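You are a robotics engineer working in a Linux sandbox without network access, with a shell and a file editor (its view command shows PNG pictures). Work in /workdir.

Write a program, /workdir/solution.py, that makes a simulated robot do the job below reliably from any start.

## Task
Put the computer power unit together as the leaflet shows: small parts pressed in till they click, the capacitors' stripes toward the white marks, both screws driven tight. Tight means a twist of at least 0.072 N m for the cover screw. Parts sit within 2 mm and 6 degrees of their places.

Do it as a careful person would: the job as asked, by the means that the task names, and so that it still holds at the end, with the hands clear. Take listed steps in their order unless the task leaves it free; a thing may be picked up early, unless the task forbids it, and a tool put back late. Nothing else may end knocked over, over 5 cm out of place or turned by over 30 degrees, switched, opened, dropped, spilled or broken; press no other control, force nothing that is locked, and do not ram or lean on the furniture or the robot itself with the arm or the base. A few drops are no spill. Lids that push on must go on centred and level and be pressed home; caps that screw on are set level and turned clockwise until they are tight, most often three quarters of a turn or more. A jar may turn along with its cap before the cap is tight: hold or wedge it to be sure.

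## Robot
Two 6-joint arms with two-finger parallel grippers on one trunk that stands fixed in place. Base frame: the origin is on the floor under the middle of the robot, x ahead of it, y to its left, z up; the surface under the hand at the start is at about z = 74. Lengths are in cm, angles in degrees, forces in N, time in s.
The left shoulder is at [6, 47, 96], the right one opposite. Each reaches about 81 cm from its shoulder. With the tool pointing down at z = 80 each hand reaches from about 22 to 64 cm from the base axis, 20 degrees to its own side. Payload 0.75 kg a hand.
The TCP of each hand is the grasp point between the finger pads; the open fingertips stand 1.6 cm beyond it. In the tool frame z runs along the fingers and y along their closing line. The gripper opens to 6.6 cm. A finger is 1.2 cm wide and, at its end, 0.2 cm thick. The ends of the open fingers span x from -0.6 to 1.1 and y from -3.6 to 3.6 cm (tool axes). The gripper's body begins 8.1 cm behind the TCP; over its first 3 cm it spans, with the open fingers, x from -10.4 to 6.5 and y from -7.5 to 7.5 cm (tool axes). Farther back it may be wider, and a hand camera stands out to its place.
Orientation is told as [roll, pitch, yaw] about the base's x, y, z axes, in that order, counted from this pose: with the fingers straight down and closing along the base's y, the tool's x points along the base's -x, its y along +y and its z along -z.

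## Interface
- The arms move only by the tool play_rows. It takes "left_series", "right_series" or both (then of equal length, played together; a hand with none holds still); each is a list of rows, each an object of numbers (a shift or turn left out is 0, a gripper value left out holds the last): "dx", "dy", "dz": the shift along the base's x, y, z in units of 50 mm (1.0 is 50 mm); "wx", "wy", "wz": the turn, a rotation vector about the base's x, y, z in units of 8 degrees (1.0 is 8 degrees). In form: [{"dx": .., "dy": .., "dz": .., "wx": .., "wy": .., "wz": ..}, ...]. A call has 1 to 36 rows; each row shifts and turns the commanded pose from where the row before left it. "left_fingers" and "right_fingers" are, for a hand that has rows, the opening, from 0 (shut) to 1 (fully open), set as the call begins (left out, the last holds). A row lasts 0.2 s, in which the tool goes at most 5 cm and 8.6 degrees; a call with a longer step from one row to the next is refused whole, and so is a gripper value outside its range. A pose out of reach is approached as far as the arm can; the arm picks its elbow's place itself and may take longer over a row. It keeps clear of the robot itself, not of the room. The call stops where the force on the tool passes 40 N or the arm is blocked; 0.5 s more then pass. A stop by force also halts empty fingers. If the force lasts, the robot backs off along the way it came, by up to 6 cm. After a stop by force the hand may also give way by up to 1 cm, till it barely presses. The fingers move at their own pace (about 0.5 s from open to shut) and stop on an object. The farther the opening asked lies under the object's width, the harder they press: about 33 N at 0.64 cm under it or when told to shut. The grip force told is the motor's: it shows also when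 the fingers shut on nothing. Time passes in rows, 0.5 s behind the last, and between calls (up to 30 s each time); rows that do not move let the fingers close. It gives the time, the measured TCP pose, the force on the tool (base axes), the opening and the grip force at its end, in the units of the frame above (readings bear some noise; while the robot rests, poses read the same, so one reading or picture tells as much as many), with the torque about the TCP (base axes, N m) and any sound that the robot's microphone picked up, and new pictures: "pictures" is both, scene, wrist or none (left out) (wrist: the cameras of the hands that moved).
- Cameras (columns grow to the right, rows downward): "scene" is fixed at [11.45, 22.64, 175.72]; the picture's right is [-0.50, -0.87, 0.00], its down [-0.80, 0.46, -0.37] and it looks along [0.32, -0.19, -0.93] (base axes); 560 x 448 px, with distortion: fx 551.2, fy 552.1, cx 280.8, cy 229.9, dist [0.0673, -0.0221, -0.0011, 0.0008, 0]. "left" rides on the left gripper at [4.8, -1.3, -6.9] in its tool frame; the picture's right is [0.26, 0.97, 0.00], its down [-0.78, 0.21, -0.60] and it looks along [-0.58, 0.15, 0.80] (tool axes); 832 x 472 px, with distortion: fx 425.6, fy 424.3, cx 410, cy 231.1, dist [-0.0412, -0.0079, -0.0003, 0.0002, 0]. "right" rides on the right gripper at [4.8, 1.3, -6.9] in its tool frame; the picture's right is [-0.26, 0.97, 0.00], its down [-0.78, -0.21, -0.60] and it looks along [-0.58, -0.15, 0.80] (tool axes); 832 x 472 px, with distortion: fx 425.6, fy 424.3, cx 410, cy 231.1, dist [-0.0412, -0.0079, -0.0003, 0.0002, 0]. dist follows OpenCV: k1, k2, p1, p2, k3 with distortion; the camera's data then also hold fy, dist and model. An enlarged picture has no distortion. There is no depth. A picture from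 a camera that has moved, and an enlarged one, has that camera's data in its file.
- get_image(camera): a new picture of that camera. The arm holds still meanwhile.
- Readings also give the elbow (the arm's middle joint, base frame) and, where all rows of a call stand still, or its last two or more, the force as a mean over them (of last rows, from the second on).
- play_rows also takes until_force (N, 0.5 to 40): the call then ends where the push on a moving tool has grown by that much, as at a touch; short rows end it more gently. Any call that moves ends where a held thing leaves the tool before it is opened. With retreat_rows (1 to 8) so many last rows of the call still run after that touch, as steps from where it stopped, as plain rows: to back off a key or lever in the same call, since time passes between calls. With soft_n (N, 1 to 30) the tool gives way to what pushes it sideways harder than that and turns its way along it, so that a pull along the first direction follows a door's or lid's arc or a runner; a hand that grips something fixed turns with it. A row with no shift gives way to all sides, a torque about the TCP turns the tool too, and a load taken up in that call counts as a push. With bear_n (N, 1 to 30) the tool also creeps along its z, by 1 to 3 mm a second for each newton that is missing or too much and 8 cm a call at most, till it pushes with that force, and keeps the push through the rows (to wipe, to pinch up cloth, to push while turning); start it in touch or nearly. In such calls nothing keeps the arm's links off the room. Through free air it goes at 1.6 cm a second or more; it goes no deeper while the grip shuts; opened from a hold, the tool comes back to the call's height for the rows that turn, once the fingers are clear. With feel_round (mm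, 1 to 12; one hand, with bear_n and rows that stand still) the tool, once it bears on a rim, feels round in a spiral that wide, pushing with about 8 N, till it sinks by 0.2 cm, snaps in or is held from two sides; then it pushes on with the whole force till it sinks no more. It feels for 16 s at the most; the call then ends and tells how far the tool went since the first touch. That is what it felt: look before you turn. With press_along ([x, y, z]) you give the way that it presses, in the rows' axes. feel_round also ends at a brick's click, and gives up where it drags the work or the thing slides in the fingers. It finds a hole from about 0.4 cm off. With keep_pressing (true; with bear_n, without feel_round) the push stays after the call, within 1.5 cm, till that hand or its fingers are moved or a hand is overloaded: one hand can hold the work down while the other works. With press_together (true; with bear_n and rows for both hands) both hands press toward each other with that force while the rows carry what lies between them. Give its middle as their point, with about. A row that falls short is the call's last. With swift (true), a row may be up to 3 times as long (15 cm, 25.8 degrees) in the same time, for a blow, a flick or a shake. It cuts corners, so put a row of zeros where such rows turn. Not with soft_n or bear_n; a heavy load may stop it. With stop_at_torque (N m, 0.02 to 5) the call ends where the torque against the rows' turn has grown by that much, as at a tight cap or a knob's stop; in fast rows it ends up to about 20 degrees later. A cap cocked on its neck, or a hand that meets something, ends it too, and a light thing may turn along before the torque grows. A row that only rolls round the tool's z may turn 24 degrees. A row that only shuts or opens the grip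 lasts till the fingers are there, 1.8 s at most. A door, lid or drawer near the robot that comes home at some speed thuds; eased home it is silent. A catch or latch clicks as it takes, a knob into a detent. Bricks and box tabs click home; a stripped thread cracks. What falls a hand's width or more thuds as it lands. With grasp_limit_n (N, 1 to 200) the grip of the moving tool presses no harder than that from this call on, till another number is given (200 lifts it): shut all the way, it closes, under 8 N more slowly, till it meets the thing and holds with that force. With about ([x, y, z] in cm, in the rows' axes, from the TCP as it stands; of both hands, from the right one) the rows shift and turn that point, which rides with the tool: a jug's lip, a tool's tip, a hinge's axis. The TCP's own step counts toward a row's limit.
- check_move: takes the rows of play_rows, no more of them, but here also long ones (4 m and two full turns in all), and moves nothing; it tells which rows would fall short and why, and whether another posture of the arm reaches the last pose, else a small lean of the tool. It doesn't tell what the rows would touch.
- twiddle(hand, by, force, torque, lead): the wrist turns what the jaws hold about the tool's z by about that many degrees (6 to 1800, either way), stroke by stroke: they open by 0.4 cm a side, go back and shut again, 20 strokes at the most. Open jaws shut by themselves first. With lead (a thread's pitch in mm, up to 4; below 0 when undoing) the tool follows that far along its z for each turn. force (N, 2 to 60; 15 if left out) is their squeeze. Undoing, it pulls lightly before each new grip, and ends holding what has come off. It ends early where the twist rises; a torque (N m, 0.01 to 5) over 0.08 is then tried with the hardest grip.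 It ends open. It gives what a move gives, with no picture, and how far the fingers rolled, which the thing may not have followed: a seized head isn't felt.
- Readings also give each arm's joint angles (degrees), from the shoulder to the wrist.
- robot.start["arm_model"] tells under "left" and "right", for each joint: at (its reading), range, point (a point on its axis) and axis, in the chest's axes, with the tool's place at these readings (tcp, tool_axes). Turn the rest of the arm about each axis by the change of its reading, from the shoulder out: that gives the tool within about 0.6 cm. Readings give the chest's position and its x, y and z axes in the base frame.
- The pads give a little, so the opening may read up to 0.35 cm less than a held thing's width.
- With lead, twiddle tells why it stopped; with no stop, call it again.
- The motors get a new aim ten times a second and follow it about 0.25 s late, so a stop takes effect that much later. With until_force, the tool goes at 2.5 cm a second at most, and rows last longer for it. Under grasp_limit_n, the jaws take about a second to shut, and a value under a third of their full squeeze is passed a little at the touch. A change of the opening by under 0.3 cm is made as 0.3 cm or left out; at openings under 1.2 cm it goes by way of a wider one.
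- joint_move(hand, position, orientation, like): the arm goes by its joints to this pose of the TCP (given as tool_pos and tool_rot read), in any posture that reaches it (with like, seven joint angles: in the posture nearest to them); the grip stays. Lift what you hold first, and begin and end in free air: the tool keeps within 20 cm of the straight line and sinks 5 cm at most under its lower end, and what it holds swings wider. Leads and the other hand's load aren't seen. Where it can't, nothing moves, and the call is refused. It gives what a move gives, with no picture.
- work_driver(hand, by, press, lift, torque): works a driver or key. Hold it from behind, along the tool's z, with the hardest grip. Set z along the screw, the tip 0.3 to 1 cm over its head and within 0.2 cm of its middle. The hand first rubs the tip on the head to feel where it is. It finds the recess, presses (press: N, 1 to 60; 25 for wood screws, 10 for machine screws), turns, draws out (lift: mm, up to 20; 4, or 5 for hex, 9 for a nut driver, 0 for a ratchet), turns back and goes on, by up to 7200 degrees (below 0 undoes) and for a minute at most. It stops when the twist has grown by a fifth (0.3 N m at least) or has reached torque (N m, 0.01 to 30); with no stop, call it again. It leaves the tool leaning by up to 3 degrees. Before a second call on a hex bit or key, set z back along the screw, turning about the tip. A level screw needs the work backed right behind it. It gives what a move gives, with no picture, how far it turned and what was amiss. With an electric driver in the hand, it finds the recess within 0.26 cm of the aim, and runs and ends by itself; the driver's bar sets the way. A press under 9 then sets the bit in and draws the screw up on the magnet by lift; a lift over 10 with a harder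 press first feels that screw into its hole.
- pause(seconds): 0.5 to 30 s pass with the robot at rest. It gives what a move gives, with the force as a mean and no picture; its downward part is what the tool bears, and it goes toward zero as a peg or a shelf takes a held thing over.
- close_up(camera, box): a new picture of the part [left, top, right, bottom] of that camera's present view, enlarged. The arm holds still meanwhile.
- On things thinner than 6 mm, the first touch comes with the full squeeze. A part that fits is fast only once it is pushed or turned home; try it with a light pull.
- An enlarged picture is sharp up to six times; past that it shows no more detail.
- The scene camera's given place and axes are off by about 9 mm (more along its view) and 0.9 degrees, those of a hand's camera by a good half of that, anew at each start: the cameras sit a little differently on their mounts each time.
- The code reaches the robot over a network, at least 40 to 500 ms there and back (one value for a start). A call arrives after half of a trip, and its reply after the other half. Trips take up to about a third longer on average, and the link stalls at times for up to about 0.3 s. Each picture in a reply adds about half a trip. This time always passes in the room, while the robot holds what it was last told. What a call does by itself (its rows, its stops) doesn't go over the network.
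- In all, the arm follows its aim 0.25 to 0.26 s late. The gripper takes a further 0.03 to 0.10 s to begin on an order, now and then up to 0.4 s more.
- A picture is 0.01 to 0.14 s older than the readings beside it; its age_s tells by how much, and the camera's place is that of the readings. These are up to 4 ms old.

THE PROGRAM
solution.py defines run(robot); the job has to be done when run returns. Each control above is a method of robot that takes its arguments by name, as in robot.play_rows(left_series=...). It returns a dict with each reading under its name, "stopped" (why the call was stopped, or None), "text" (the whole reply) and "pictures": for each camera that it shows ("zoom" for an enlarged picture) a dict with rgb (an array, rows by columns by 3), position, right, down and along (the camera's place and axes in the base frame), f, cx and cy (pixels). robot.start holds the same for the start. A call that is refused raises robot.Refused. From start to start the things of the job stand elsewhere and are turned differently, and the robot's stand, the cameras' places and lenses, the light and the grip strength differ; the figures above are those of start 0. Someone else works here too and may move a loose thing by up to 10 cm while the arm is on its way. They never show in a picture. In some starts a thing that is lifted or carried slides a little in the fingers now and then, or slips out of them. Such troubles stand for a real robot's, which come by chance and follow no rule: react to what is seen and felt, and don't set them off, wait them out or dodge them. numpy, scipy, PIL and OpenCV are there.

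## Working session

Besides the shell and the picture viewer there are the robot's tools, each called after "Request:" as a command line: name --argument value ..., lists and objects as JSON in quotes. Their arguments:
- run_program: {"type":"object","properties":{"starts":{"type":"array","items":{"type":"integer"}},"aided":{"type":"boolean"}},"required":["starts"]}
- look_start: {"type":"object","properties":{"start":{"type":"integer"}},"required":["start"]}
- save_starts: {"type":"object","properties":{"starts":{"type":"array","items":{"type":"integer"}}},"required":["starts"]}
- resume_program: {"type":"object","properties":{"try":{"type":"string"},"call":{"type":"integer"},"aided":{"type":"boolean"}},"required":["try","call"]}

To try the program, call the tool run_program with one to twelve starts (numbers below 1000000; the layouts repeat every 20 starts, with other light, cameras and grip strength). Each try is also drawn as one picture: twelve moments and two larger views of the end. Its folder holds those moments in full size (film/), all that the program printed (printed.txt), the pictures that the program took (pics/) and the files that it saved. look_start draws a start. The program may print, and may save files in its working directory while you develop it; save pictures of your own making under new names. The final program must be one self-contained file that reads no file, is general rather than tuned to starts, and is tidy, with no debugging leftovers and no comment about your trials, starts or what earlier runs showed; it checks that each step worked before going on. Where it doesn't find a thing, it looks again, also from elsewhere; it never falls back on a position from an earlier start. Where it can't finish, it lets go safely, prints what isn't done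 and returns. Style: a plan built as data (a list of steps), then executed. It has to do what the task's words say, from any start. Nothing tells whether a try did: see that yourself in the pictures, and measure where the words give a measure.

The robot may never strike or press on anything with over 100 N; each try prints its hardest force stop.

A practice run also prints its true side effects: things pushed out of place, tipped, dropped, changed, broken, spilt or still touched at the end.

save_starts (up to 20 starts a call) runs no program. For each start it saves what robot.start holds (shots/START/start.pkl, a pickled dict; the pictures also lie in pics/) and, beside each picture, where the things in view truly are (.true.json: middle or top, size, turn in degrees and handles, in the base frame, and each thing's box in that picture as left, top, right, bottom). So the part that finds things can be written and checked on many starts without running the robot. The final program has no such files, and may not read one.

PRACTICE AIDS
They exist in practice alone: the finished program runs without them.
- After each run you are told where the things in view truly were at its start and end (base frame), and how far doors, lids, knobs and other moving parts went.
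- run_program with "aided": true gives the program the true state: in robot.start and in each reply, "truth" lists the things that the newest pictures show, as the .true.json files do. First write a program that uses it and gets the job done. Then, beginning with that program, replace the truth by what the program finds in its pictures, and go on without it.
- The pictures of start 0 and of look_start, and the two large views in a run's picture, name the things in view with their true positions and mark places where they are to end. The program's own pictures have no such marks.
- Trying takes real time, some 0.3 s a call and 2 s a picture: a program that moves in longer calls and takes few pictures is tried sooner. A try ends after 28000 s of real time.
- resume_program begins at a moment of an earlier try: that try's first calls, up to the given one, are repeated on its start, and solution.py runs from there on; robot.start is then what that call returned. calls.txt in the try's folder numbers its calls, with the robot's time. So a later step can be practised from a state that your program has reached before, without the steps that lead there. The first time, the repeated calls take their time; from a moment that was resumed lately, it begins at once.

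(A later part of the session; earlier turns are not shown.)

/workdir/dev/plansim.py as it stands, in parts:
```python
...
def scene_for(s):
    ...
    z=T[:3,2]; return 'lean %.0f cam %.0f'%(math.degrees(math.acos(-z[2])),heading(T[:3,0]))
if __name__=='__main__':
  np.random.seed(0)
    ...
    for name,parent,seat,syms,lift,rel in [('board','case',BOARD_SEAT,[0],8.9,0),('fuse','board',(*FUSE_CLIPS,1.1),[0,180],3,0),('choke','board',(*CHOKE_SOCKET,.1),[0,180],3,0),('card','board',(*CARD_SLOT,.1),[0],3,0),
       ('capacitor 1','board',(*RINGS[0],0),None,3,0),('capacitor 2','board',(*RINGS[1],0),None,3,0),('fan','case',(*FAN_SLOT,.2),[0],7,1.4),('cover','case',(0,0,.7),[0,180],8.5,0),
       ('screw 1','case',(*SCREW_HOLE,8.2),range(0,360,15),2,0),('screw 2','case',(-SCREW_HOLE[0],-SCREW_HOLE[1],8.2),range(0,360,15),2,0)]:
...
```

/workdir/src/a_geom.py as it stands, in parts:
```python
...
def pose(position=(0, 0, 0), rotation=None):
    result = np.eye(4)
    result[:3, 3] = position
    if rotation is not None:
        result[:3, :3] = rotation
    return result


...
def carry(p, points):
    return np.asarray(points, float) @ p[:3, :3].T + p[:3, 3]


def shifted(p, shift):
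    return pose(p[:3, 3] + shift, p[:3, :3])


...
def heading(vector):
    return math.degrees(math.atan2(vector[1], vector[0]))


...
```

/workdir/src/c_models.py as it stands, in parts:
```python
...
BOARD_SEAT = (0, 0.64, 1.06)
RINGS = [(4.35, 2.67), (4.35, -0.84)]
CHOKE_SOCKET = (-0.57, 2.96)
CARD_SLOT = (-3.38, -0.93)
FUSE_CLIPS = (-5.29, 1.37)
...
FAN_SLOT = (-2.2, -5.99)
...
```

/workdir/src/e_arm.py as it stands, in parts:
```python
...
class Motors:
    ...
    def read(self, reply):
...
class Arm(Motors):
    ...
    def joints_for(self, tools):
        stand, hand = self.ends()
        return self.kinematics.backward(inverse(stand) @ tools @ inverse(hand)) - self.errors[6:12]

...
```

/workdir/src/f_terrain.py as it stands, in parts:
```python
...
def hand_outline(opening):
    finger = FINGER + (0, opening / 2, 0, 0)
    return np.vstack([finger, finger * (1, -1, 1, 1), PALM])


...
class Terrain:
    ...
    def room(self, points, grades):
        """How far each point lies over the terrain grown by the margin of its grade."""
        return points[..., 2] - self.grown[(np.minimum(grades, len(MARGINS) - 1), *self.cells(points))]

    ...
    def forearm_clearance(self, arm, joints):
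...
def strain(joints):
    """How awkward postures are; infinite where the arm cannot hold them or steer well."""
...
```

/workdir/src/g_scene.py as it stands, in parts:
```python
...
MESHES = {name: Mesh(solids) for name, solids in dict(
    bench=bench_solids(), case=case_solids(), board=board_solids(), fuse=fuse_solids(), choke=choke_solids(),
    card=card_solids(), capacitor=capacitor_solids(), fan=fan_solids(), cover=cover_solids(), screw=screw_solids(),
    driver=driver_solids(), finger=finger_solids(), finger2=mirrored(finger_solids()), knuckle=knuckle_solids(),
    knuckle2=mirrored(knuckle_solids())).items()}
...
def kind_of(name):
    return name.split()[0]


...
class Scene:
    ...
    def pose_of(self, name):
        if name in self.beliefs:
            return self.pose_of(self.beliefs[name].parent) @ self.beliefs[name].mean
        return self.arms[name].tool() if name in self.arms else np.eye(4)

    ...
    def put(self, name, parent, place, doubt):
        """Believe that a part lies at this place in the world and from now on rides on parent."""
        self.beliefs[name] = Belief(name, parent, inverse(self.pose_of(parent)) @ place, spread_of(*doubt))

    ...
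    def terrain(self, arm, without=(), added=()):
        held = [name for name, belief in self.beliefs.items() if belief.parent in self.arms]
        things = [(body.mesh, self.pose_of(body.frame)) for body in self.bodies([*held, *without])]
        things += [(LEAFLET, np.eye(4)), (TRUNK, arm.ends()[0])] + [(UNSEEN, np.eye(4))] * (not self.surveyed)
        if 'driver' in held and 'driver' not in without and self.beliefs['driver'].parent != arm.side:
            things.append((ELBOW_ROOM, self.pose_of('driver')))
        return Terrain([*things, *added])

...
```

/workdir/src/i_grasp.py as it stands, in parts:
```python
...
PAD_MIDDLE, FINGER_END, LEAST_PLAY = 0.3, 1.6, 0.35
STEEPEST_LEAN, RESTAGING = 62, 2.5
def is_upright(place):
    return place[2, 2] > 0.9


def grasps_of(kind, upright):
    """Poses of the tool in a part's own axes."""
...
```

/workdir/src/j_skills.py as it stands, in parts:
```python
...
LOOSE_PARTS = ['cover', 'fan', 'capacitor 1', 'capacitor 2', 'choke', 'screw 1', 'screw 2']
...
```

```bash
cd /workdir && cat src/c_models.py; grep -n "def \|^class " src/d_vision.py src/b_mesh.py
```

```text
# ---------------------------------------------------------------- the kit
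# The world's origin is the middle of the work board's top, with x away from the
# robot. Each part is drawn as it stands in the finished unit.


BOARD_HOLES = [(-5.61, 4.05), (-5.61, -4.05), (1.83, 4.05), (5.61, -4.05)]
BOARD_SEAT = (0, 0.64, 1.06)
RINGS = [(4.35, 2.67), (4.35, -0.84)]
CHOKE_SOCKET = (-0.57, 2.96)
CARD_SLOT = (-3.38, -0.93)
FUSE_CLIPS = (-5.29, 1.37)
SCREW_HOLE = (-4.83, 6.47)
SPARE_RINGS = [(-5.99, 13.96), (-5.99, 19.97)]
SPARE_SOCKET = (-6.0, 26.5)
SCREW_STANDS = [(-9.01, -13.51), (-9.01, -18.51)]
DRIVER_STAND = (-9.03, -31.04)
FAN_SLOT = (-2.2, -5.99)


def flared_ring(at, foot, top, height, paint):
    """A ring; foot and top give its inner and outer radius."""
    return lathe([(foot[1], 0), (top[1], height), (top[0], height), (foot[0], 0)], paint, (*at, 0))


def tray(at, levels, paint):
    """An oblong socket; levels give half sizes and height, up the outside and down the inside."""
    points = np.array([(sx * a, sy * b, z) for a, b, z in levels for sx, sy in ((1, -1), (1, 1), (-1, 1), (-1, -1))])
    faces = [(len(points) - 4, len(points) - 3, len(points) - 2), (len(points) - 4, len(points) - 2, len(points) - 1)]
    for a in range(len(points) - 4):
        b = a // 4 * 4 + (a + 1) % 4
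        faces += [(a, b, b + 4), (a, b + 4, a + 4)]
    return [(points + (*at, 0), np.array(faces), paint)]


def leaf(half_width, levels, paint):
    """A bent strip; levels give its inner x, outer x and height."""
    return [solid for low, high in zip(levels, levels[1:]) for solid in
            hull([(x, y, level[2]) for level in (low, high) for x in level[:2] for y in (-half_width, half_width)], paint)]


def mirrored(solids):
    return [(points * (1, -1, 1), faces[:, ::-1], paint) for points, faces, paint in solids]


def bench_solids():
    solids = box((-15, 15), (-38, 38), (-1.15, 0), 'brown')
    solids += twice(sheet_at((14.16, 14.25), (-36, 36), 0.01, 'line'))
    solids += twice(sheet_at((-13, 13), (37.15, 37.25), 0.01, 'line'))
    fence = box((7.37, 8.07), (-7.57, 7.57), (0, 0.54), 'grey')
    fence += box((-8.08, 8.08), (7.62, 8.32), (0, 0.47), 'grey')
    solids += placed(twice(fence), (1, 0, 0))
    for at in SPARE_RINGS:
        solids += flared_ring(at, (1.16, 1.35), (1.3, 1.43), 0.4, 'grey')
    solids += tray(SPARE_SOCKET, [(1.46, 1.07, 0), (1.47, 1.08, 0.68), (1.47, 1.08, 0.68), (1.22, 0.78, 0.22)], 'grey')
    bracket = box((4.07, 4.38), (0.52, 1.63), (0, 0.78), 'grey') + box((3.26, 4.38), (1.33, 1.63), (0, 0.78), 'grey')
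    solids += placed(twice(bracket + mirrored(bracket)), (6.03, 27.99, 0))
    for at in SCREW_STANDS:
        solids += flared_ring(at, (0.22, 0.51), (0.22, 0.66), 0.64, 'grey')
    solids += flared_ring(DRIVER_STAND, (0.59, 1.29), (0.76, 1.3), 7.54, 'grey')
    clip = twice(leaf(0.25, [(0.39, 0.52, 0), (0.39, 0.52, 1.11), (0.45, 0.55, 1.36)], 'steel'))
    stop = leaf(0.31, [(1.72, 1.82, 0), (1.72, 1.82, 1.24), (1.75, 1.85, 1.37)], 'steel')
    solids += placed(twice(placed(clip, (0, 1.3, 0)) + placed(stop, rotation=90 * Z)), (-11.49, 17, 0))
    wall = leaf(1.42, [(0.36, 0.59, 0), (0.36, 0.59, 1.88)], 'grey')
    stop = leaf(0.43, [(1.74, 1.97, 0), (1.74, 1.97, 0.75)], 'grey')
    return solids + placed(twice(wall + placed(stop, rotation=90 * Z)), (-11.51, 26.51, 0))


def case_solids():
    solids = box((-7.21, 7.21), (-7.3, 7.3), (0, 0.19), 'steel')
    outline = [(6.94, 0), (6.94, 7.72), (6.61, 8.31)]
    solids += twice(hull([(s * x, y, z) for x, z in outline for s in (-1, 1) for y in (7.29, 7.51)], 'steel'))
    solids += sheet_at((-6.52, 6.52), (-4.26, 5.53), 0.27, 'ivory')
    for x, y in BOARD_HOLES:
        peg = [(0.46, 0.32), (0.46, 0.92), (0.2, 0.92), (0.2, 1.52), (0.08, 1.87), (0, 1.87)]
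        solids += lathe(peg, 'white', (x, y + BOARD_SEAT[1], 0), 12)
    tab = placed(box((-0.9, 0.9), (-0.91, 0.82), (-0.200, 0), 'steel') + dot(0, 0, 0.01, 0.27, 'hole'), (0, 0, 8.29))
    solids += twice(placed(tab, (*SCREW_HOLE, 0)))
    guide = placed(leaf(1.38, [(4.11, 4.32, 0.14), (4.11, 4.32, 4.43), (4.2, 4.38, 4.92)], 'black'), (0, -0.01, 0))
    lip = leaf(0.53, [(1.44, 1.62, 0.23), (1.44, 1.62, 4.57), (1.5, 1.64, 4.97)], 'black')
    guide += placed(lip, (3.83, 0, 0), 90 * Z)
    solids += placed(guide + [(p * (-1, 1, 1), f[:, ::-1], c) for p, f, c in guide], (*FAN_SLOT, 0))
    solids += rounded_box((3.04, 6.2), (-7.75, -5.6), (2.04, 4.4), 0.19, 'black')
    return solids + box((3.84, 5.38), (-7.8, -7.53), (5.37, 6.38), 'red')


def board_solids():
    solids = box((-6.15, 6.15), (-4.6, 4.6), (-0.26, 0), 'ochre')
    for x, y in BOARD_HOLES:
        solids += dot(x, y, 0.01, 0.24, 'hole')
    for x, y in RINGS:
        solids += patch([(x - 1.33, y, 0.01), (x - 2.18, y + 0.75, 0.01), (x - 2.18, y - 0.75, 0.01)], 'white')
        solids += flared_ring((x, y), (1.19, 1.32), (1.24, 1.36), 0.47, 'black')
    solids += tray(CHOKE_SOCKET, [(1.38, 0.91, 0), (1.41, 1.01, 0.63), (1.41, 0.9, 0.63), (1.18, 0.76, 0.06)], 'ivory')
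    solids += tray(CARD_SLOT, [(0.39, 1.77, 0), (0.42, 1.92, 0.71), (0.42, 1.92, 0.71), (0.13, 1.72, 0.05)], 'ivory')
    clip = twice(leaf(0.25, [(0.38, 0.51, 0), (0.38, 0.51, 1.12), (0.44, 0.53, 1.32)], 'brass'))
    stop = leaf(0.3, [(1.71, 1.81, 0), (1.71, 1.81, 1.0), (1.74, 1.83, 1.24)], 'brass')
    solids += placed(twice(placed(clip, (0, 1.3, 0)) + placed(stop, rotation=90 * Z)), (*FUSE_CLIPS, 0))
    solids += rounded_box((-1.55, 1.37), (-1.75, 0.47), (0.53, 3.93), 0.150, 'yellow')
    solids += rounded_box((-1.22, 0.98), (-2.12, 0.83), (0.24, 3.86), 0.100, 'slate')
    solids += box((-1.36, 1.16), (-2.13, 0.76), (0, 0.42), 'black')
    solids += box((-4.57, 4.66), (-3.83, -3.55), (0, 4.22), 'steel')
    for x in np.linspace(-4.48, 4.58, 12):
        solids += box((x - 0.090, x + 0.090), (-4.54, -3.86), (0, 4.2), 'steel')
    for x in (-1.21, 1.22):
        solids += box((x - 0.48, x + 0.48), (-3.51, -3.18), (0.31, 2.01), 'black')
    for x, y in ((-5.29, -1.84), (-4.99, -2.84)):
        solids += post(x, y, 0.35, (0, 0.82), 'blue', 16) + dot(x, y, 1.12, 0.38, 'silver')
    return solids


def fuse_solids():
    end = post(0, 0, 0.32, (0.98, 1.71), 'steel', 16)
    solids = post(0, 0, 0.31, (-0.98, 0.98), 'ivory', 16) + end + placed(end, rotation=180 * X)
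    return placed(solids, rotation=90 * X)


def choke_solids():
    angles = np.linspace(-np.pi, np.pi, 11)
    ring = lathe([(0.88 + 0.48 * np.cos(a), 0.53 * np.sin(a)) for a in angles], 'copper', sides=20)
    return box((-1.1, 1.1), (-0.71, 0.71), (0, 0.6), 'black') + placed(ring, (0, 0, 1.95), 90 * X)


def card_solids():
    solids = box((-0.09, 0.09), (-1.8, 1.8), (0.61, 4.63), 'green') + box((-0.09, 0.09), (-1.76, 1.76), (0, 0.61), 'brass')
    for y in (-0.8, 0.8):
        for z in (1.88, 3.7):
            solids += box((-0.26, 0.26), (y - 0.49, y + 0.49), (z - 0.39, z + 0.39), 'black')
    return solids


def capacitor_solids():
    profile = [(0, 0), (0.99, 0), (1.08, 0.1), (1.08, 3.89), (1.03, 3.99), (0, 3.99)]
    arc = [turn(angle * Z) @ -X for angle in np.linspace(-23.5, 23.5, 5)]
    stripe = [radius * way + z * Z for way in arc for radius, z in ((1.110, 0.3), (1.110, 4.030), (0.76, 0.3), (0.76, 4.030))]
    return lathe(profile, 'blue', sides=32) + dot(0, 0, 4.01, 0.79, 'silver') + hull(stripe, 'grey')


def fan_solids():
    outline = [(sx * (3.61 + 0.38 * np.cos(a)), y, 4.02 + sz * (3.61 + 0.38 * np.sin(a)))
               for sx in (-1, 1) for sz in (-1, 1) for a in np.linspace(0, np.pi / 2, 5) for y in (-1.26, 1.26)]
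    return hull(outline, 'black') + placed(dot(0, 0, 1.31, 1.26, 'orange'), (0, 0, 4.09), -90 * X)


def cover_solids():
    solids = placed(box((-7.19, 7.19), (-7.81, 7.81), (-0.150, 0), 'slate') + twice(dot(*SCREW_HOLE, 0.01, 0.3, 'hole')), (0, 0, 7.76))
    side = box((7.09, 7.21), (-7.5, 7.5), (0, 7.700), 'slate')
    side += patch([(7.250, -5.03, 1.45), (7.250, 5.03, 1.45), (7.250, 5.03, 6.48), (7.250, -5.03, 6.48)], 'label')
    for y in np.linspace(-3.26, 3.26, 12):
        solids += sheet_at((-1.46, 1.46), (y - 0.130, y + 0.130), 9.260, 'black')
    return solids + twice(side) + rounded_box((-2.08, 2.08), (-4.16, 4.16), (7.600, 9.250), 0.150, 'slate')


def screw_solids():
    return lathe([(0, 0), (0.19, 0), (0.23, 0.06), (0.23, 1.18), (0.44, 1.18), (0.44, 1.46), (0.34, 1.56), (0, 1.56)], 'zinc')


def driver_solids():
    solids = lathe([(0, 0), (0.12, 0), (0.28, 0.42), (0.28, 1.57)], 'black', sides=16)
    solids += lathe([(0.28, 1.56), (0.28, 10.400)], 'steel', sides=16)
    solids += lathe([(0, 10.31), (0.9, 10.31), (1.3, 10.85), (1.2, 12.76)], 'orange')
    solids += lathe([(1.25, 12.76), (1.38, 13.27), (1.62, 15.14), (1.62, 18.84)], 'black')
    return solids + lathe([(1.64, 18.84), (1.65, 19.2), (1.56, 19.92), (0.93, 20.4), (0, 20.55)], 'orange')


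def finger_solids():
    """The finger on the tool's +y side, with its tip on the plane y = 0."""
    tip = [(-0.2, 0, 1.600), (0.800, 0, 1.600), (-0.2, 0.16, 1.600), (0.800, 0.16, 1.600)]
    root = [(-2.01, 0.5, -3.600), (2.01, 0.49, -3.600)]
    root += [(-1.900, 2.300, -3.600), (1.82, 2.48, -3.600)]
    return hull(tip + root, 'black')


def knuckle_solids():
    root = corners((-2.000, 2.000), (0.500, 2.400), [-3.600])
    return hull(np.vstack([root, corners((-2.800, 2.800), (0.550, 3.200), (-7, -4.500))]), 'black')
src/d_vision.py:17:def tones(rgb):
src/d_vision.py:22:def look_up(image, pixels):
src/d_vision.py:30:def spread_of(*deviations):
src/d_vision.py:34:def both(rotation):
src/d_vision.py:38:def lever(arm):
src/d_vision.py:45:class View:
src/d_vision.py:48:    def __init__(self, picture, frame, mount, bodies=()):
src/d_vision.py:62:    def camera(self, poses):
src/d_vision.py:65:    def pixels(self, local):
src/d_vision.py:68:    def project(self, poses, points):
src/d_vision.py:71:    def on_level(self, poses, pixels, height):
src/d_vision.py:78:    def holds(self, pixels, margin=0):
src/d_vision.py:82:def ranges(starts, counts):
src/d_vision.py:88:def rasterize(view, triangles):
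src/d_vision.py:116:class Drawing:
src/d_vision.py:119:    def __init__(self, view, bodies, poses, spacing=5.0):
src/d_vision.py:167:    def sample(self, index, points, triangles, spacing):
src/d_vision.py:182:    def image(self):
src/d_vision.py:185:    def locate(self, poses):
src/d_vision.py:194:    def share(self, frame):
src/d_vision.py:198:    def drift(self, poses, local):
src/d_vision.py:203:    def match(self, poses, reach):
src/d_vision.py:223:    def pull(self, poses, names, blur):
src/d_vision.py:241:def belief_pull(belief, poses, names):
src/d_vision.py:254:class Fit:
src/d_vision.py:257:    def __init__(self, views, bodies, poses, beliefs):
src/d_vision.py:262:    def draw(self):
src/d_vision.py:266:    def equations(self, blur=None):
src/d_vision.py:277:    def move(self, step):
src/d_vision.py:281:    def carry_along(self, frame, moved):
src/d_vision.py:287:    def riders(self, frame):
src/d_vision.py:290:    def settle(self, reach, finest=0.8):
src/d_vision.py:299:    def refine(self, *reaches):
src/d_vision.py:304:    def search(self, frame, spread, scales=(6.0, 3.0), tries=1500):
src/d_vision.py:325:    def probe(self, drawing, frame, scale):
src/d_vision.py:326:        def slopes(image):
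src/d_vision.py:342:    def likeness(steps, seen, at, motion, expected):
src/d_vision.py:348:    def support(self, *frames):
src/d_vision.py:357:    def belief(self, frame, parent='world'):
src/b_mesh.py:18:def hull(points, paint):
src/b_mesh.py:28:def corners(xs, ys, zs):
src/b_mesh.py:35:def box(xs, ys, zs, paint):
src/b_mesh.py:39:def rounded_box(xs, ys, zs, radius, paint):
src/b_mesh.py:46:def lathe(profile, paint, at=(0, 0, 0), sides=24):
src/b_mesh.py:61:def post(x, y, radius, zs, paint, sides=24):
src/b_mesh.py:65:def patch(points, paint):
src/b_mesh.py:70:def sheet_at(xs, ys, z, paint):
src/b_mesh.py:74:def dot(x, y, z, radius, paint):
src/b_mesh.py:79:def placed(solids, position=(0, 0, 0), rotation=(0, 0, 0)):
src/b_mesh.py:84:def twice(solids):
src/b_mesh.py:89:class Mesh:
src/b_mesh.py:92:    def __init__(self, solids):
```

```bash
cd /workdir && sed -n 1,60p src/d_vision.py; sed -n 238,361p src/d_vision.py
```

```text
from collections import namedtuple

# ---------------------------------------------------------------- seeing
# Things are found by drawing their meshes as a camera should see them and moving
# them until the drawn edges lie on the edges in the picture.

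# A mesh that rides on the pose named frame; a blind one only hides what is behind it.
Body = namedtuple('Body', 'mesh frame offset blind', defaults=(np.eye(4), False))
# A belief that frame lies at mean, relative to parent; spread is the covariance in the parent's axes.
Belief = namedtuple('Belief', 'frame parent mean spread')

OPPONENT = np.array([[0.3, 0.3, 0.3], [1.0, 0.0, -1.0], [0.58, -1.16, 0.58]], np.float32)
PAINT_RGB = np.array([paint[:3] for paint in PAINTS.values()], np.float32)
PAINT_SURE = np.array([paint[3] for paint in PAINTS.values()])


def tones(rgb):
    """Brightness and two hues on a log scale, where casts and shadows are mere offsets."""
    return np.log(np.asarray(rgb, np.float32) + 14.0) @ OPPONENT.T


def look_up(image, pixels):
    flat = np.asarray(pixels, np.float32).reshape(-1, 2)
    padded = np.zeros((-(-len(flat) // 4096) * 4096 or 4096, 2), np.float32)
    padded[:len(flat)] = flat
    values = cv2.remap(image, padded.reshape(-1, 4096, 2), None, cv2.INTER_LINEAR, borderMode=cv2.BORDER_REPLICATE)
    return values.reshape(len(padded), -1)[:len(flat)].reshape(pixels.shape[:-1] + image.shape[2:])


def spread_of(*deviations):
    return np.diag(np.square(np.asarray(deviations, float)))


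def both(rotation):
    return np.kron(np.eye(2), rotation[:3, :3])


def lever(arm):
    """Takes a step about one point to the same step about a point arm away."""
    result = np.eye(6)
    result[:3, 3:] = np.radians(np.cross(np.eye(3), arm).T)
    return result


class View:
    """A picture without distortion, from a camera that rides at mount on the pose named frame."""

    def __init__(self, picture, frame, mount, bodies=()):
        self.frame, self.mount, self.bodies = frame, mount, list(bodies)
        self.f, self.centre = float(picture['f']), np.array([picture['cx'], picture['cy']], float)
        self.rgb = np.ascontiguousarray(picture['rgb'])
        self.height, self.width = self.rgb.shape[:2]
        self.zoom = math.sqrt(self.f / 425)
        if 'dist' in picture:
            lens = np.array([[self.f, 0, self.centre[0]], [0, picture['fy'], self.centre[1]], [0, 0, 1]])
            ideal = np.array([[self.f, 0, self.centre[0]], [0, self.f, self.centre[1]], [0, 0, 1]])
            maps = cv2.initUndistortRectifyMap(lens, np.asarray(picture['dist'], float), None, ideal,
                                               (self.width, self.height), cv2.CV_32FC1)
            self.rgb = cv2.remap(self.rgb, *maps, cv2.INTER_CUBIC, borderMode=cv2.BORDER_REPLICATE)
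        self.tones = tones(cv2.GaussianBlur(self.rgb.astype(np.float32), (0, 0), 0.7))
        return rows.T @ (rows * self.weight[:, None]), rows.T @ (self.weight * self.miss)


def belief_pull(belief, poses, names):
    """The miss of a belief and its change with each free pose, in the parent's axes."""
    parent, child = poses[belief.parent], poses[belief.frame]
    axes = both(parent).T
    rows = np.zeros((6, 6 * len(names)))
    for k, name in enumerate(names):
        if name == belief.frame:
            rows[:, 6 * k:6 * k + 6] = axes
        elif name == belief.parent:
            rows[:, 6 * k:6 * k + 6] = -axes @ lever(child[:3, 3] - parent[:3, 3])
    return axes @ gap(child, parent @ belief.mean), rows


class Fit:
    """Poses that best explain some views, given beliefs about the free ones."""

    def __init__(self, views, bodies, poses, beliefs):
        self.views, self.bodies, self.poses, self.beliefs = views, bodies, dict(poses), beliefs
        self.names = list(dict.fromkeys(belief.frame for belief in beliefs))
        self.drawings, self.spread = [], None

    def draw(self):
        self.drawings = [Drawing(view, self.bodies, self.poses) for view in self.views]
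        return self

    def equations(self, blur=None):
        matrix, vector = np.zeros((6 * len(self.names),) * 2), np.zeros(6 * len(self.names))
        for belief in self.beliefs:
            miss, rows = belief_pull(belief, self.poses, self.names)
            weighed = rows.T @ np.linalg.inv(belief.spread)
            matrix, vector = matrix + weighed @ rows, vector + weighed @ miss
        for drawing in self.drawings if blur else ():
            more = drawing.pull(self.poses, self.names, blur)
            matrix, vector = matrix + more[0], vector + more[1]
        return matrix, vector

    def move(self, step):
        for name, part in zip(self.names, step.reshape(-1, 6)):
            self.poses[name] = nudged(self.poses[name], part)

    def carry_along(self, frame, moved):
        """Put a frame at a new pose, together with the frames that rest on it."""
        change = moved @ inverse(self.poses[frame])
        for name in self.riders(frame):
            self.poses[name] = change @ self.poses[name]

    def riders(self, frame):
        return [frame] + [name for b in self.beliefs if b.parent == frame for name in self.riders(b.frame)]

    def settle(self, reach, finest=0.8):
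        for drawing in self.drawings:
            drawing.match(self.poses, reach * drawing.view.zoom)
        for blur in np.geomspace(max(reach / 2.5, finest), max(finest, reach / 10), 8):
            matrix, vector = self.equations(blur)
            self.move(np.linalg.solve(matrix, vector))
        self.spread = np.linalg.inv(matrix)
        return self

    def refine(self, *reaches):
        for reach in reaches:
            self.draw().settle(reach)
        return self

    def search(self, frame, spread, scales=(6.0, 3.0), tries=1500):
        """Move one pose to the best of many drawn at random, comparing blurred pictures."""
        random = np.random.default_rng(0)
        for scale in scales:
            probes = [self.probe(drawing, frame, scale) for drawing in self.draw().drawings]
            probes = [probe for probe in probes if len(probe[1])]
            if not probes:
                break
            weights = np.linalg.inv(spread)
            steps = random.multivariate_normal(np.zeros(6), spread, tries)
            steps[0] = 0
            for shrink in (0.3, 0.15, 0.07, 0.0):
                score = sum(self.likeness(steps, *probe) for probe in probes) / len(probes)
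                score -= 0.002 * np.einsum('ij,jk,ik->i', steps, weights, steps)
                best = steps[np.argsort(-score)[:20]]
                steps = np.vstack([best, np.repeat(best, tries // 40, 0)])
                steps[20:] += shrink * random.multivariate_normal(np.zeros(6), spread, len(steps) - 20)
            self.carry_along(frame, nudged(self.poses[frame], best[0]))
            spread = spread * 0.16
        return self

    def probe(self, drawing, frame, scale):
        def slopes(image):
            soft = cv2.GaussianBlur(cv2.resize(image, None, fx=0.5, fy=0.5, interpolation=cv2.INTER_AREA), (0, 0), scale / 2)
            slope = np.dstack([cv2.Sobel(soft, cv2.CV_32F, 1, 0), cv2.Sobel(soft, cv2.CV_32F, 0, 1)]) * scale / 8
            return slope / (np.linalg.norm(slope, axis=2, keepdims=True) + 0.06)

        world, local, at = drawing.locate(self.poses)
        share = sum(drawing.share(name) for name in self.riders(frame))
        drift = drawing.drift(self.poses, local) * share[:, None, None]
        motion = np.concatenate([drift, np.radians(np.cross((world - self.poses[frame][:3, 3])[:, None], drift))], 2)
        moving = np.flatnonzero((share != 0) & drawing.view.holds(at, 2))
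        moving = moving[::max(1, len(moving) // 400)]
        expected = slopes(tones(drawing.image()))[tuple((at[moving, ::-1] / 2).astype(int).T)]
        seen = np.pad(slopes(drawing.view.tones), ((1, 1), (1, 1), (0, 0)))
        return seen, at[moving], motion[moving], expected * drawing.trust[moving, None]

    @staticmethod
    def likeness(steps, seen, at, motion, expected):
        moved = (at.ravel() + steps @ motion.reshape(-1, 6).T).reshape(len(steps), -1, 2) / 2 + 1.25
        column = np.clip(moved[..., 0], 0, seen.shape[1] - 1).astype(int)
        row = np.clip(moved[..., 1], 0, seen.shape[0] - 1).astype(int)
        return np.einsum('ijk,jk->i', seen[row, column], expected) / max(np.square(expected).sum(), 1e-6)

    def support(self, *frames):
        """Which share of the edges of some frames' bodies (or of all) was found, and how many there are."""
        found = count = 0.0
        for drawing in self.drawings:
            mine = np.isin(drawing.frames, frames, invert=not frames)
            found += (drawing.trust * drawing.fit)[mine].sum()
            count += drawing.trust[mine].sum()
        return found / max(count, 1.0), count

    def belief(self, frame, parent='world'):
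        """What is now known of a frame, relative to a parent."""
        mean = inverse(self.poses[parent]) @ self.poses[frame]
        rows = belief_pull(Belief(frame, parent, mean, None), self.poses, self.names)[1]
        return Belief(frame, parent, mean, rows @ self.spread @ rows.T)
```

View /workdir/start0/pics/000_scene.png

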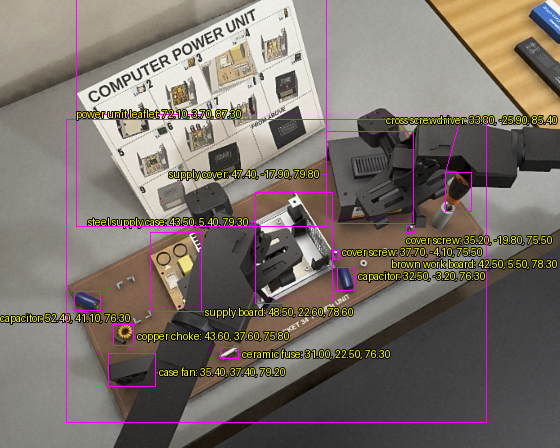

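```bash
cd /workdir && export OMP_NUM_THREADS=1 OPENBLAS_NUM_THREADS=1 && cat > dev/why.py <<'EOF'
exec(open('/workdir/dev/plansim.py').read().split("if __name__")[0])
def why(S,arm,terrain,place,grasps,lift,top=6):
    rows=[]
    for g in grasps:
        t=place@g.tool; lean=math.degrees(math.acos(np.clip(-t[2,2],-1,1)))
        if lean>STEEPEST_LEAN: continue
        j=arm.joints_for(t[None]); s0=strain(j)[0]; s1=strain(arm.joints_for(shifted(t,lift*Z)[None]))[0]
        o=hand_outline(g.width+2*LEAST_PLAY); pts=carry(t,o[:,:3]); room=terrain.room(pts,o[:,3].astype(int)); k=np.argmin(room)
        fc=terrain.forearm_clearance(arm,j)[0] if np.isfinite(j).all() else np.nan
        bad=(not np.isfinite(s0))*2+(not np.isfinite(s1))*1+max(-room[k],0)
        rows.append((bad,'%s lean %2.0f z(%5.2f %5.2f) cam %4.0f w%.1f strain %.1f %.1f room %.2f at tool%s world%s fore %.1f'%(arm.side[0],lean,t[0,2],t[1,2],heading(t[:3,0]),g.width,s0,s1,room[k],o[k],pts[k],fc)))
    for b,r in sorted(rows)[:top]: print('  ',r)
def install_before(S,upto):
    for name,parent,seat in [('board','case',BOARD_SEAT),('fuse','board',(*FUSE_CLIPS,1.1)),('choke','board',(*CHOKE_SOCKET,.1)),('card','board',(*CARD_SLOT,.17)),('capacitor 1','board',(*RINGS[1],0.08)),('capacitor 2','board',(*RINGS[0],0.08)),('fan','case',(*FAN_SLOT,.2)),('cover','case',(0,0,.7))]:
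        if name==upto: return S.pose_of(parent)@pose(seat)
        S.put(name,parent,S.pose_of(parent)@pose(seat),[.1]*6)
EOF
cat > /tmp/a.py <<'EOF'
exec(open('/workdir/dev/why.py').read())
np.random.seed(0)
S,W=scene_for(5); G=install_before(S,'choke')
for a in S.arms.values():
    T=S.terrain(a,without=['choke'],added=[(MESHES['choke'],G)])
    why(S,a,T,G,grasps_of('choke',True),2.5,14 if a.side=='left' else 3)
EOF
python3 /tmp/a.py
```

```text
   l lean  0 z( 0.00  0.00) cam    0 w1.1 strain 1.7 1.8 room -0.02 at tool[-0.21  2.01 -0.6   1.  ] world[-0.08  1.59  5.06] fore 10.5
   l lean  8 z( 0.13  0.00) cam  180 w1.1 strain 0.2 0.2 room -0.07 at tool[ 0.55 -2.01 -0.6   1.  ] world[-0.01  1.59  5.01] fore 10.4
   l lean  8 z( 0.13  0.00) cam    0 w1.1 strain 0.1 0.1 room -0.12 at tool[-2.8 -4.1 -4.5  2. ] world[-3.35  7.7   8.51] fore 10.3
   l lean 15 z( 0.26  0.00) cam  180 w1.1 strain 0.0 0.0 room -0.50 at tool[ 2.8  4.1 -4.5  2. ] world[-3.38  7.7   8.13] fore 9.9
   l lean  0 z( 0.00  0.00) cam  -90 w2.7 strain 1.7 1.8 room -1.04 at tool[-1.72  3.74 -2.8   1.  ] world[-3.31  5.62  7.41] fore 10.7
   l lean 15 z( 0.26  0.00) cam    0 w1.1 strain 0.0 0.0 room -1.14 at tool[-2.   -3.31 -3.6   1.  ] world[-2.96  6.91  7.31] fore 9.7
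   l lean  0 z( 0.00  0.00) cam  -90 w2.7 strain 1.7 1.8 room -1.19 at tool[-1.72  3.74 -2.8   1.  ] world[-3.31  5.62  7.26] fore 10.5
   l lean 23 z( 0.38  0.00) cam  180 w1.1 strain 0.0 0.0 room -1.38 at tool[ 2.    3.31 -3.6   1.  ] world[-2.86  6.91  7.07] fore 9.0
   l lean  0 z( 0.00  0.00) cam  -90 w2.7 strain 1.7 1.8 room -1.44 at tool[-1.72  3.74 -2.8   1.  ] world[-3.31  5.62  7.01] fore 10.3
   l lean  8 z( 0.00 -0.13) cam   90 w2.7 strain 0.2 0.1 room -1.67 at tool[ 1.82 -3.74 -2.8   1.  ] world[-3.31  5.61  6.78] fore 10.1
   l lean  8 z( 0.00 -0.13) cam   90 w2.7 strain 0.2 0.1 room -2.04 at tool[ 1.63 -3.4  -2.    1.  ] world[-2.97  5.38  6.41] fore 10.5
   l lean  8 z( 0.00 -0.13) cam  -90 w2.7 strain 0.1 0.0 room -2.10 at tool[-1.45  3.4  -2.    1.  ] world[-2.97  5.79  6.35] fore 10.4
   l lean  8 z( 0.00 -0.13) cam   90 w2.7 strain 0.2 0.1 room -2.19 at tool[ 1.63 -3.4  -2.    1.  ] world[-2.97  5.36  6.26] fore 10.4
   l lean 23 z( 0.38  0.00) cam    0 w1.1 strain 0.0 0.0 room -2.25 at tool[-1.72 -2.96 -2.8   1.  ] world[-2.86  6.56  6.2 ] fore 8.8
   r lean 30 z( 0.00  0.50) cam  -90 w2.7 strain 0.6 0.4 room -0.02 at tool[ 1.63 -2.03 -2.    1.  ] world[2.46 0.9  5.13] fore 7.6
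   r lean 30 z( 0.00  0.50) cam   90 w2.7 strain 0.3 0.2 room -0.44 at tool[-1.17  1.95 -1.2   1.  ] world[2.38 0.98 4.71] fore 7.6
   r lean 30 z( 0.00  0.50) cam  -90 w2.7 strain 0.5 0.3 room -0.50 at tool[ 6.5  -2.6  -8.25  3.  ] world[ 3.03 -6.64  8.45] fore 7.9
```

```bash
cd /workdir && ls runs/032*/ runs/034*/ | head -30; cut -c1-220 runs/032*/printed.txt | tail -28; echo; cut -c1-220 runs/034*/printed.txt | head -50
```

```text
runs/032_start0/:
calls.txt
film
film.png
pics
printed.txt
rec.pkl
solution.py

runs/034_start0/:
calls.txt
film
film.png
pics
printed.txt
rec.pkl
solution.py
[-0.03 -0.    0.13  0.19 -0.07  0.08]
  drv [ 0.92 88.  ] [ 0.76 25.2 ] [  0.86 234.25] moved [0. 0. 0.] tip-head [0.03 0.   0.17] [0. 0.] [(' screw', [38.7, 11.9, 83.3], 10.0, 0), ('driver', [38.6, 12.4, 94.5], 112.0, 87)]
[-0.03 -0.    0.03  0.19 -0.07  0.08]
SNAP above call 778
  drv [ 0.92 89.1 ] [ 0.79 39.2 ] [  0.84 239.95] moved [0. 0. 0.] tip-head [ 0.   -0.1   0.04] [0.   0.01] [(' screw', [38.7, 11.9, 83.3], 10.0, 0), ('driver', [38.6, 12.3, 94.4], 113.0, 87)]
  drv [ 0.92 84.4 ] [ 0.68 34.3 ] [  0.84 233.95] moved [0. 0. 0.] tip-head [ 0.09 -0.34 -0.2 ] [-0.    0.02] [(' screw', [38.7, 11.9, 83.3], 10.0, 0), ('driver', [38.6, 12.3, 94.1], 109.0, 87)]
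5 [-8.87 -9.96  1.94] []
  drv [ 0.79 86.9 ] [ 0.66 23.8 ] [  0.82 241.65] moved [0. 0. 0.] tip-head [ 0.14 -0.61 -0.17] [-0.01  0.03] [(' screw', [38.7, 11.9, 83.3], 10.0, 0), ('driver', [38.5, 12.2, 94.1], 102.0, 86)]
10 [-3.96 -2.98  9.3 ] []
SNAP pressed call 784
  drv [ 0.75 91.  ] [ 0.62 23.8 ] [  0.78 246.7 ] moved [0. 0. 0.] tip-head [ 0.01 -1.16 -0.3 ] [-0.02  0.04] [(' screw', [38.7, 11.9, 83.3], 10.0, 0), ('driver', [38.5, 11.9, 94.0], 83.0, 85)]
0 True [-1.94 -1.15 -9.72] [7.1 9.3 9.3] [-0.12, 0.03, 0.06] []
  drv [ 0.91 85.5 ] [ 0.62 23.8 ] [  0.75 244.  ] moved [0. 0. 0.] tip-head [-0.08 -0.79 -0.3 ] [-0.01  0.02] [(' screw', [38.7, 11.9, 83.3], 6.0, 0), ('driver', [38.5, 12.0, 94.0], 75.0, 85)]
1 True [ -1.1   -0.94 -19.51] [7.  8.6 8.3] [-0.05, 0.11, 0.23] []
  drv [ 0.92 83.1 ] [ 0.66 25.2 ] [  0.74 240.3 ] moved [0. 0. 0.] tip-head [-0.13 -0.63 -0.31] [-0.01  0.02] [(' screw', [38.7, 11.9, 83.3], -4.0, 0), ('driver', [38.6, 12.1, 94.0], 67.0, 85)]
2 True [ -0.76  -0.83 -29.52] [6.1 8.6 7.8] [-0.08, 0.06, 0.29] []
  drv [ 0.92 81.7 ] [ 0.67 24.5 ] [  0.72 239.65] moved [0. 0. 0.] tip-head [-0.23 -0.56 -0.31] [-0.    0.01] [(' screw', [38.7, 11.9, 83.3], -14.0, 0), ('driver', [38.6, 12.0, 94.0], 61.0, 85)]
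3 True [ -0.51  -0.41 -40.01] [6.8 9.8 7.6] [-0.09, -0.05, 0.35] []
  drv [ 0.88 81.7 ] [ 0.67 23.8 ] [  0.7  235.65] moved [0. 0. 0.] tip-head [-0.71 -0.86 -0.32] [0.01 0.03] [(' screw', [38.7, 11.9, 83.3], -24.0, 0), ('driver', [38.5, 11.9, 94.0], 48.0, 84)]
4 True [ -1.87  -0.04 -50.27] [-2.7 -7.3  7.3] [0.3, -0.28, 0.52] []
  drv [ 0.85 80.7 ] [ 0.66 25.9 ] [  0.69 235.3 ] moved [0. 0. 0.] tip-head [-0.71 -0.61 -0.33] [0.02 0.02] [(' screw', [38.7, 11.9, 83.3], -35.0, 0), ('driver', [38.6, 11.9, 94.0], 42.0, 84)]
5 True [ -1.32   0.34 -60.61] [-1.9 -7.5  9.4] [0.16, -0.16, 0.66] []
  drv [ 0.79 81.3 ] [ 0.64 33.6 ] [  0.66 234.3 ] moved [0. 0. 0.] tip-head [-0.76 -0.44 -0.32] [0.01 0.02] [(' screw', [38.7, 11.9, 83.3], -44.0, 0), ('driver', [38.5, 12.0, 94.0], 29.0, 84)]
6 True [ -1.31  -0.1  -70.14] [-1.3 -6.1 12.5] [0.1, -0.14, 0.58] []
  drv [ 0.87 83.4 ] [ 0.68 44.1 ] [  0.4  233.95] moved [0. 0. 0.] tip-head [-0.8  -0.27 -0.35] [0.01 0.01] [(' screw', [38.7, 11.9, 83.3], -54.0, 0), ('driver', [38.6, 12.0, 94.0], 20.0, 84)]
7 True [ -1.06   0.14 -80.04] [-2.5 -8.6 12.7] [0.14, -0.13, 0.85] []
SNAP turned call 800
calls 46 pics 21 real 150 s, robot 135 s

sup 0.91 [1.01 0.24 0.11] [ 0.07 -0.04 -0.26] [(83.3, -54.0)]
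back sup 0.89 [-0.05  0.23 -0.04] [ 0.34 -0.23  1.24] [(83.3, -54.0)]
    trim 7 [-0.01  0.03  0.02 -0.12 -0.24 -0.15]
[-0.01  0.03  0.02 -0.12 -0.24 -0.15]
above sup 0.91 [-0.01  0.05 -0.01] [-0.    0.05  0.3 ] [(83.3, -54.0)]
[ 0.   -0.05 -0.1  -0.29 -0.29 -0.08]
down sup 0.91 [-0.05 -0.09  0.04] [ 0.11  0.4  -0.  ] [(83.3, -54.0)]
back sup 0.91 [ 0.04  0.05 -0.  ] [-0.05 -0.46  0.28] [(83.3, -54.0)]
    trim 9 [ 0.07  0.17 -0.08  0.44 -0.61  0.54]
[ 0.07  0.17 -0.08  0.44 -0.61  0.54]
above sup 0.91 [-0.03  0.02 -0.  ] [-0.09 -0.15  0.38] [(83.3, -54.0)]
[-0.01  0.06 -0.19  0.2  -0.1   0.1 ]
down sup 0.92 [ 0.   -0.01  0.02] [ 0.02  0.09 -0.15] [(83.3, -54.0)]
pressed sup 0.92 [ 0.05  0.52 -0.03] [ 0.03 -0.11 -0.19] [(83.3, -54.0)]
  0 0 True -20 [ 8.7 11.6  9.2] [0.03, 0.09, 0.1] [] [ 0.02 -0.08 -0.17] [(83.3, -54.0)]
  0 1 True -30 [ 0.6 -0.2  5.3] [0.27, -0.1, 0.07] [] [ 0.01 -0.1  -0.17] [(83.3, -54.0)]
  0 2 True -40 [ 8.  12.7 10.2] [-0.17, 0.13, 0.08] [] [ 0.01  0.06 -0.12] [(83.3, -54.0)]
  0 3 True -50 [ -5.  -10.9   7. ] [0.18, -0.09, 0.07] [] [-0.    0.05 -0.12] [(83.3, -54.0)]
numpy/linalg/_linalg.py:2431: RuntimeWarning: invalid value encountered in det
  r = _umath_linalg.det(a, signature=signature)
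Traceback (most recent call last):
  File "solution.py", line 2069, in run
    ok=swing(z0-10*k,z0-10*k-10,-0.35,10); m=a.reply['right_moment']; e=extra(a); print(' ',s,k,ok,'%.0f'%gap(goal(az,0),a.tool())[5],a.force,m,e,*look()[2:])
  File "solution.py", line 2057, in swing
    return a.follow(path,F>0,np.array([bearing(a,tip(),F,j) for j in path]),**k)
           ~~~~~~~~^^^^^^^^^^^^^^^^^^^^^^^^^^^^^^^^^^^^^^^^^^^^^^^^^^^^^^^^^^^^^
  File "solution.py", line 874, in follow
    if not self.play(commands + commands[-1:], **options):
           ~~~~~~~~~^^^^^^^^^^^^^^^^^^^^^^^^^^^^^^^^^^^^^
  File "solution.py", line 852, in play
    rows = self.rows(commands)
  File "solution.py", line 843, in rows
    return [row for start, end in zip(tools, tools[1:]) for row in rows_between(start, end)]
                                                                   ~~~~~~~~~~~~^^^^^^^^^^^^
  File "solution.py", line 805, in rows_between
    step = gap(start, end) / np.repeat([ROW_SHIFT, ROW_TURN], 3)
           ~~~^^^^^^^^^^^^
  File "solution.py", line 50, in gap
    return np.r_[b[:3, 3] - a[:3, 3], turn_vector(b[:3, :3] @ a[:3, :3].T)]
                                      ~~~~~~~~~~~^^^^^^^^^^^^^^^^^^^^^^^^^
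  File "solution.py", line 20, in turn_vector
    return Rotation.from_matrix(matrix[:3, :3]).as_rotvec(degrees=True)
           ~~~~~~~~~~~~~~~~~~~~^^^^^^^^^^^^^^^^
  File "scipy/spatial/transform/_rotation.pyx", line 1159, in scipy.spatial.transform._rotation.Rotation.from_matrix
numpy.linalg.LinAlgError: SVD did not converge
```

```bash
cd /workdir && export OMP_NUM_THREADS=1 OPENBLAS_NUM_THREADS=1 && cat > /tmp/a.py <<'EOF'
exec(open('/workdir/dev/why.py').read())
for s in range(20):
    np.random.seed(s)
    S,W=scene_for(s); out='%d %s'%(s,W[:2])
    for n in LOOSE_PARTS:
        if n in S.beliefs:
            P=S.pose_of(n); c=carry(P,MESHES[kind_of(n)].middle); out+=' %s(%.0f,%.0f,%.0f)'%(n[:3],c[0],c[1],heading(P[:3,2] if not is_upright(P) else P[:3,0]))
    print(out)
for s,name in ((2,'capacitor 1'),(2,'capacitor 2'),(4,'capacitor 1'),(4,'capacitor 2'),(6,'capacitor 1'),(6,'capacitor 2'),(1,'screw 1'),(1,'screw 2'),(14,'screw 1'),(14,'screw 2')):
    np.random.seed(s)
    S,W=scene_for(s); install_before(S,name); print('==',s,name,S.pose_of(name)[:3,3])
    for a in S.arms.values(): why(S,a,S.terrain(a),S.pose_of(name),grasps_of(kind_of(name),False),3,1)
EOF
python3 /tmp/a.py
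```

```text
0 [42.5  5.5] cov(5,-23,159) fan(-7,32,-106) cap(-10,-9,-14) cap(10,36,35) cho(1,32,122) scr(-5,-10,-167) scr(-7,-25,-25)
1 [32.5 10.5] cov(6,-27,9) fan(3,37,173) cap(-1,-14,64) cap(5,26,-177) cho(11,33,-118) scr(-9,16,138) scr(14,6,162)
2 [37.5  0.5] cov(5,-20,0) fan(-10,35,-24) cap(13,-1,-97) cap(-13,12,74) cho(-4,18,126) scr(-12,-24,-151) scr(13,5,-16)
3 [42.5  0.5] cov(4,-29,-6) fan(12,34,113) cap(-10,-10,-88) cap(-3,20,-84) cho(-1,38,-17) scr(-14,-20,-25) scr(-7,-25,-47)
4 [42.5  5.5] cov(4,-20,168) fan(10,37,-155) cap(2,35,-114) cap(13,-3,86) cho(-12,12,-26) scr(-13,-15,55) scr(-13,-1,-109)
5 [47.5  0.5] cov(5,-23,12) fan(3,33,-31) cap(-5,32,-87) cap(-12,1,36) cho(-9,6,134) scr(-12,10,-113) scr(-4,-11,-112)
6 [37.5  0.5] cov(5,-20,0) fan(10,34,-48) cap(6,10,162) cap(13,-3,45) cho(-6,32,97) scr(-12,-17,-104) scr(-8,10,-167)
7 [37.5  0.5] cov(6,-21,178) fan(-5,37,-154) cap(13,0,-142) cap(-11,-8,-141) cho(4,31,-102) scr(-7,-25,-160)
8 [47.5  0.5] cov(5,-29,82) fan(12,25,-4) cap(1,36,-129) cap(-10,-6,30) cho(-13,-2,130) scr(-10,-3,-36) scr(-7,11,32)
9 [47.5  0.5] cov(7,-26,0) fan(4,34,-69) cap(-14,34,71) cap(-3,21,-102) cho(-4,29,142) scr(-6,-28,124) scr(-13,-4,-161)
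10 [42.5  5.5] cov(5,-20,0) fan(-9,33,157) cap(-9,-10,-38) cap(13,-6,51) cho(13,28,145) scr(-10,5,-65) scr(-5,-15,-28)
11 [37.5 10.5] cov(5,-20,0) fan(14,29,93) cap(-11,32,173) cap(9,36,-9) cho(4,34,-170) scr(-8,6,-120) scr(-2,-29,-37)
12 [47.5  0.5] cov(5,-20,0) fan(5,37,176) cap(-3,34,162) cap(-12,0,103) cho(-10,6,85) scr(-12,-24,78)
13 [37.5  0.5] cov(5,-20,0) fan(-3,36,-167) cap(0,31,-152) cap(-12,2,175) cho(4,35,-150) scr(-11,-3,168)
14 [32.5  5.5] cov(5,-28,160) fan(2,38,-20) cap(-9,6,-136) cap(-10,1,49) cho(-2,28,-151) scr(12,-1,-98) scr(-11,-7,22)
15 [42.5  0.5] cov(1,-18,173) fan(13,32,81) cap(0,29,73) cap(11,1,-117) cho(-6,22,108) scr(-13,20,119) scr(-13,-14,27)
16 [37.5  5.5] cov(5,-27,-28) fan(13,28,-74) cap(-11,-16,141) cap(-6,29,-5) cho(-3,24,89) scr(-10,-21,17) scr(-10,-8,17)
17 [47.5  0.5] cov(5,-20,0) fan(13,34,-142) cap(13,8,125) cap(5,32,59) cho(-3,30,-22) scr(-13,-22,-108) scr(-2,-29,-36)
18 [47.5  0.5] cov(5,-20,0) fan(-10,32,-176) cap(-12,-2,72) cap(-7,11,-152) cho(4,33,-117) scr(-4,-12,157) scr(-6,-22,-11)
19 [42.5  0.5] cov(5,-23,-155) fan(8,28,-82) cap(0,36,22) cap(-4,32,-50) cho(-12,8,-127) scr(-1,10,-123) scr(-13,-22,-139)
== 2 capacitor 1 [13.65  1.3   1.11]
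   l lean 23 z( 0.05  0.38) cam   83 w2.1 strain inf inf room -1.52 at tool[-3.1  7.5 -7.2  3. ] world[19.95 -8.92  7.62] fore nan
   r lean 23 z( 0.05  0.38) cam   83 w2.1 strain 0.3 0.1 room -1.52 at tool[-3.1  7.5 -7.2  3. ] world[19.95 -8.92  7.62] fore 7.1
== 2 capacitor 2 [-13.16  10.06   1.11]
   l lean  0 z( 0.00  0.00) cam   74 w2.1 strain 0.0 0.0 room 0.36 at tool[-3.1  7.5 -7.2  3. ] world[-6.06  7.61  9.31] fore 14.3
   r lean 15 z( 0.07  0.25) cam -106 w2.1 strain 0.4 0.2 room -0.39 at tool[ 3.1  7.5 -7.2  3. ] world[-20.89  10.31   8.55] fore 10.0
== 4 capacitor 1 [ 2.32 37.04  1.11]
   l lean  0 z(-0.00 -0.00) cam   66 w2.1 strain 0.0 0.0 room 0.43 at tool[-0.2   1.42  1.6   0.  ] world[ 2.19 33.27  0.51] fore 14.3
   r lean  0 z(-0.00 -0.00) cam   66 w2.1 strain inf inf room 0.43 at tool[-0.2   1.42  1.6   0.  ] world[ 2.19 33.27  0.51] fore nan
== 4 capacitor 2 [12.96 -5.11  1.11]
   l lean 23 z( 0.03  0.38) cam  -94 w2.1 strain inf inf room -1.29 at tool[ 3.1 -7.5 -7.2  3. ] world[20.24 -8.45  7.85] fore nan
   r lean 23 z( 0.03  0.38) cam  -94 w2.1 strain inf inf room -1.29 at tool[ 3.1 -7.5 -7.2  3. ] world[20.24 -8.45  7.85] fore nan
== 6 capacitor 1 [8.02 9.38 1.11]
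   l lean 38 z( 0.58 -0.19) cam  162 w2.1 strain 0.5 0.4 room -4.48 at tool[ 2.8  -4.62 -4.5   2.  ] world[-1.48  7.61  4.15] fore 11.2
   r lean 38 z( 0.58 -0.19) cam  162 w2.1 strain inf inf room -4.48 at tool[ 2.8  -4.62 -4.5   2.  ] world[-1.48  7.61  4.15] fore nan
== 6 capacitor 2 [11.68 -4.12  1.11]
   l lean  8 z( 0.09  0.09) cam   45 w2.1 strain inf inf room 0.26 at tool[ 1.55  7.5  -7.2   3.  ] world[19.22 -7.19  9.4 ] fore nan
   r lean 15 z( 0.18  0.18) cam -135 w2.1 strain 0.9 0.6 room -1.57 at tool[ 6.5   0.87 -6.9   3.  ] world[ 7.46 -7.12  7.38] fore 7.8
== 1 screw 1 [-8.13 15.29  0.23]
   l lean  3 z(-0.03  0.03) cam  138 w0.9 strain 0.0 0.0 room 0.01 at tool[ 1.07 -1.46  0.45  0.  ] world[-10.84  15.76   1.45] fore 14.8
   r lean  3 z(-0.03  0.03) cam  -42 w0.9 strain inf inf room 0.02 at tool[-0.6   1.46  0.45  0.  ] world[-10.94  15.85   1.46] fore nan
== 1 screw 2 [15.23  5.46  0.23]
   l lean  5 z( 0.08 -0.03) cam  -18 w0.9 strain 0.0 0.0 room -0.34 at tool[-3.1  4.5 -7.2  3. ] world[8.94 2.77 8.76] fore 7.7
   r lean  5 z( 0.08 -0.03) cam  -18 w0.9 strain inf inf room -0.34 at tool[-3.1  4.5 -7.2  3. ] world[8.94 2.77 8.76] fore nan
== 14 screw 1 [11.61  0.06  0.23]
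   l lean 10 z(-0.02 -0.17) cam  -98 w0.9 strain 0.0 0.0 room -3.22 at tool[ 0.4   3.21 -3.6   1.  ] world[ 8.35 -0.03  5.4 ] fore 7.4
   r lean 13 z( 0.03  0.21) cam   82 w0.9 strain 1.2 0.9 room -4.56 at tool[-1.72 -2.86 -2.8   1.  ] world[ 8.15 -3.98  4.06] fore 7.1
== 14 screw 2 [-11.91  -7.29   0.23]
   l lean  3 z( 0.04  0.02) cam -158 w0.9 strain 0.0 0.0 room -0.45 at tool[ 6.5 -2.6 -6.9  3. ] world[-15.52 -11.55   8.49] fore 7.9
   r lean  3 z( 0.04  0.02) cam -158 w0.9 strain 0.0 0.0 room -0.45 at tool[ 6.5 -2.6 -6.9  3. ] world[-15.52 -11.55   8.49] fore 7.9
```

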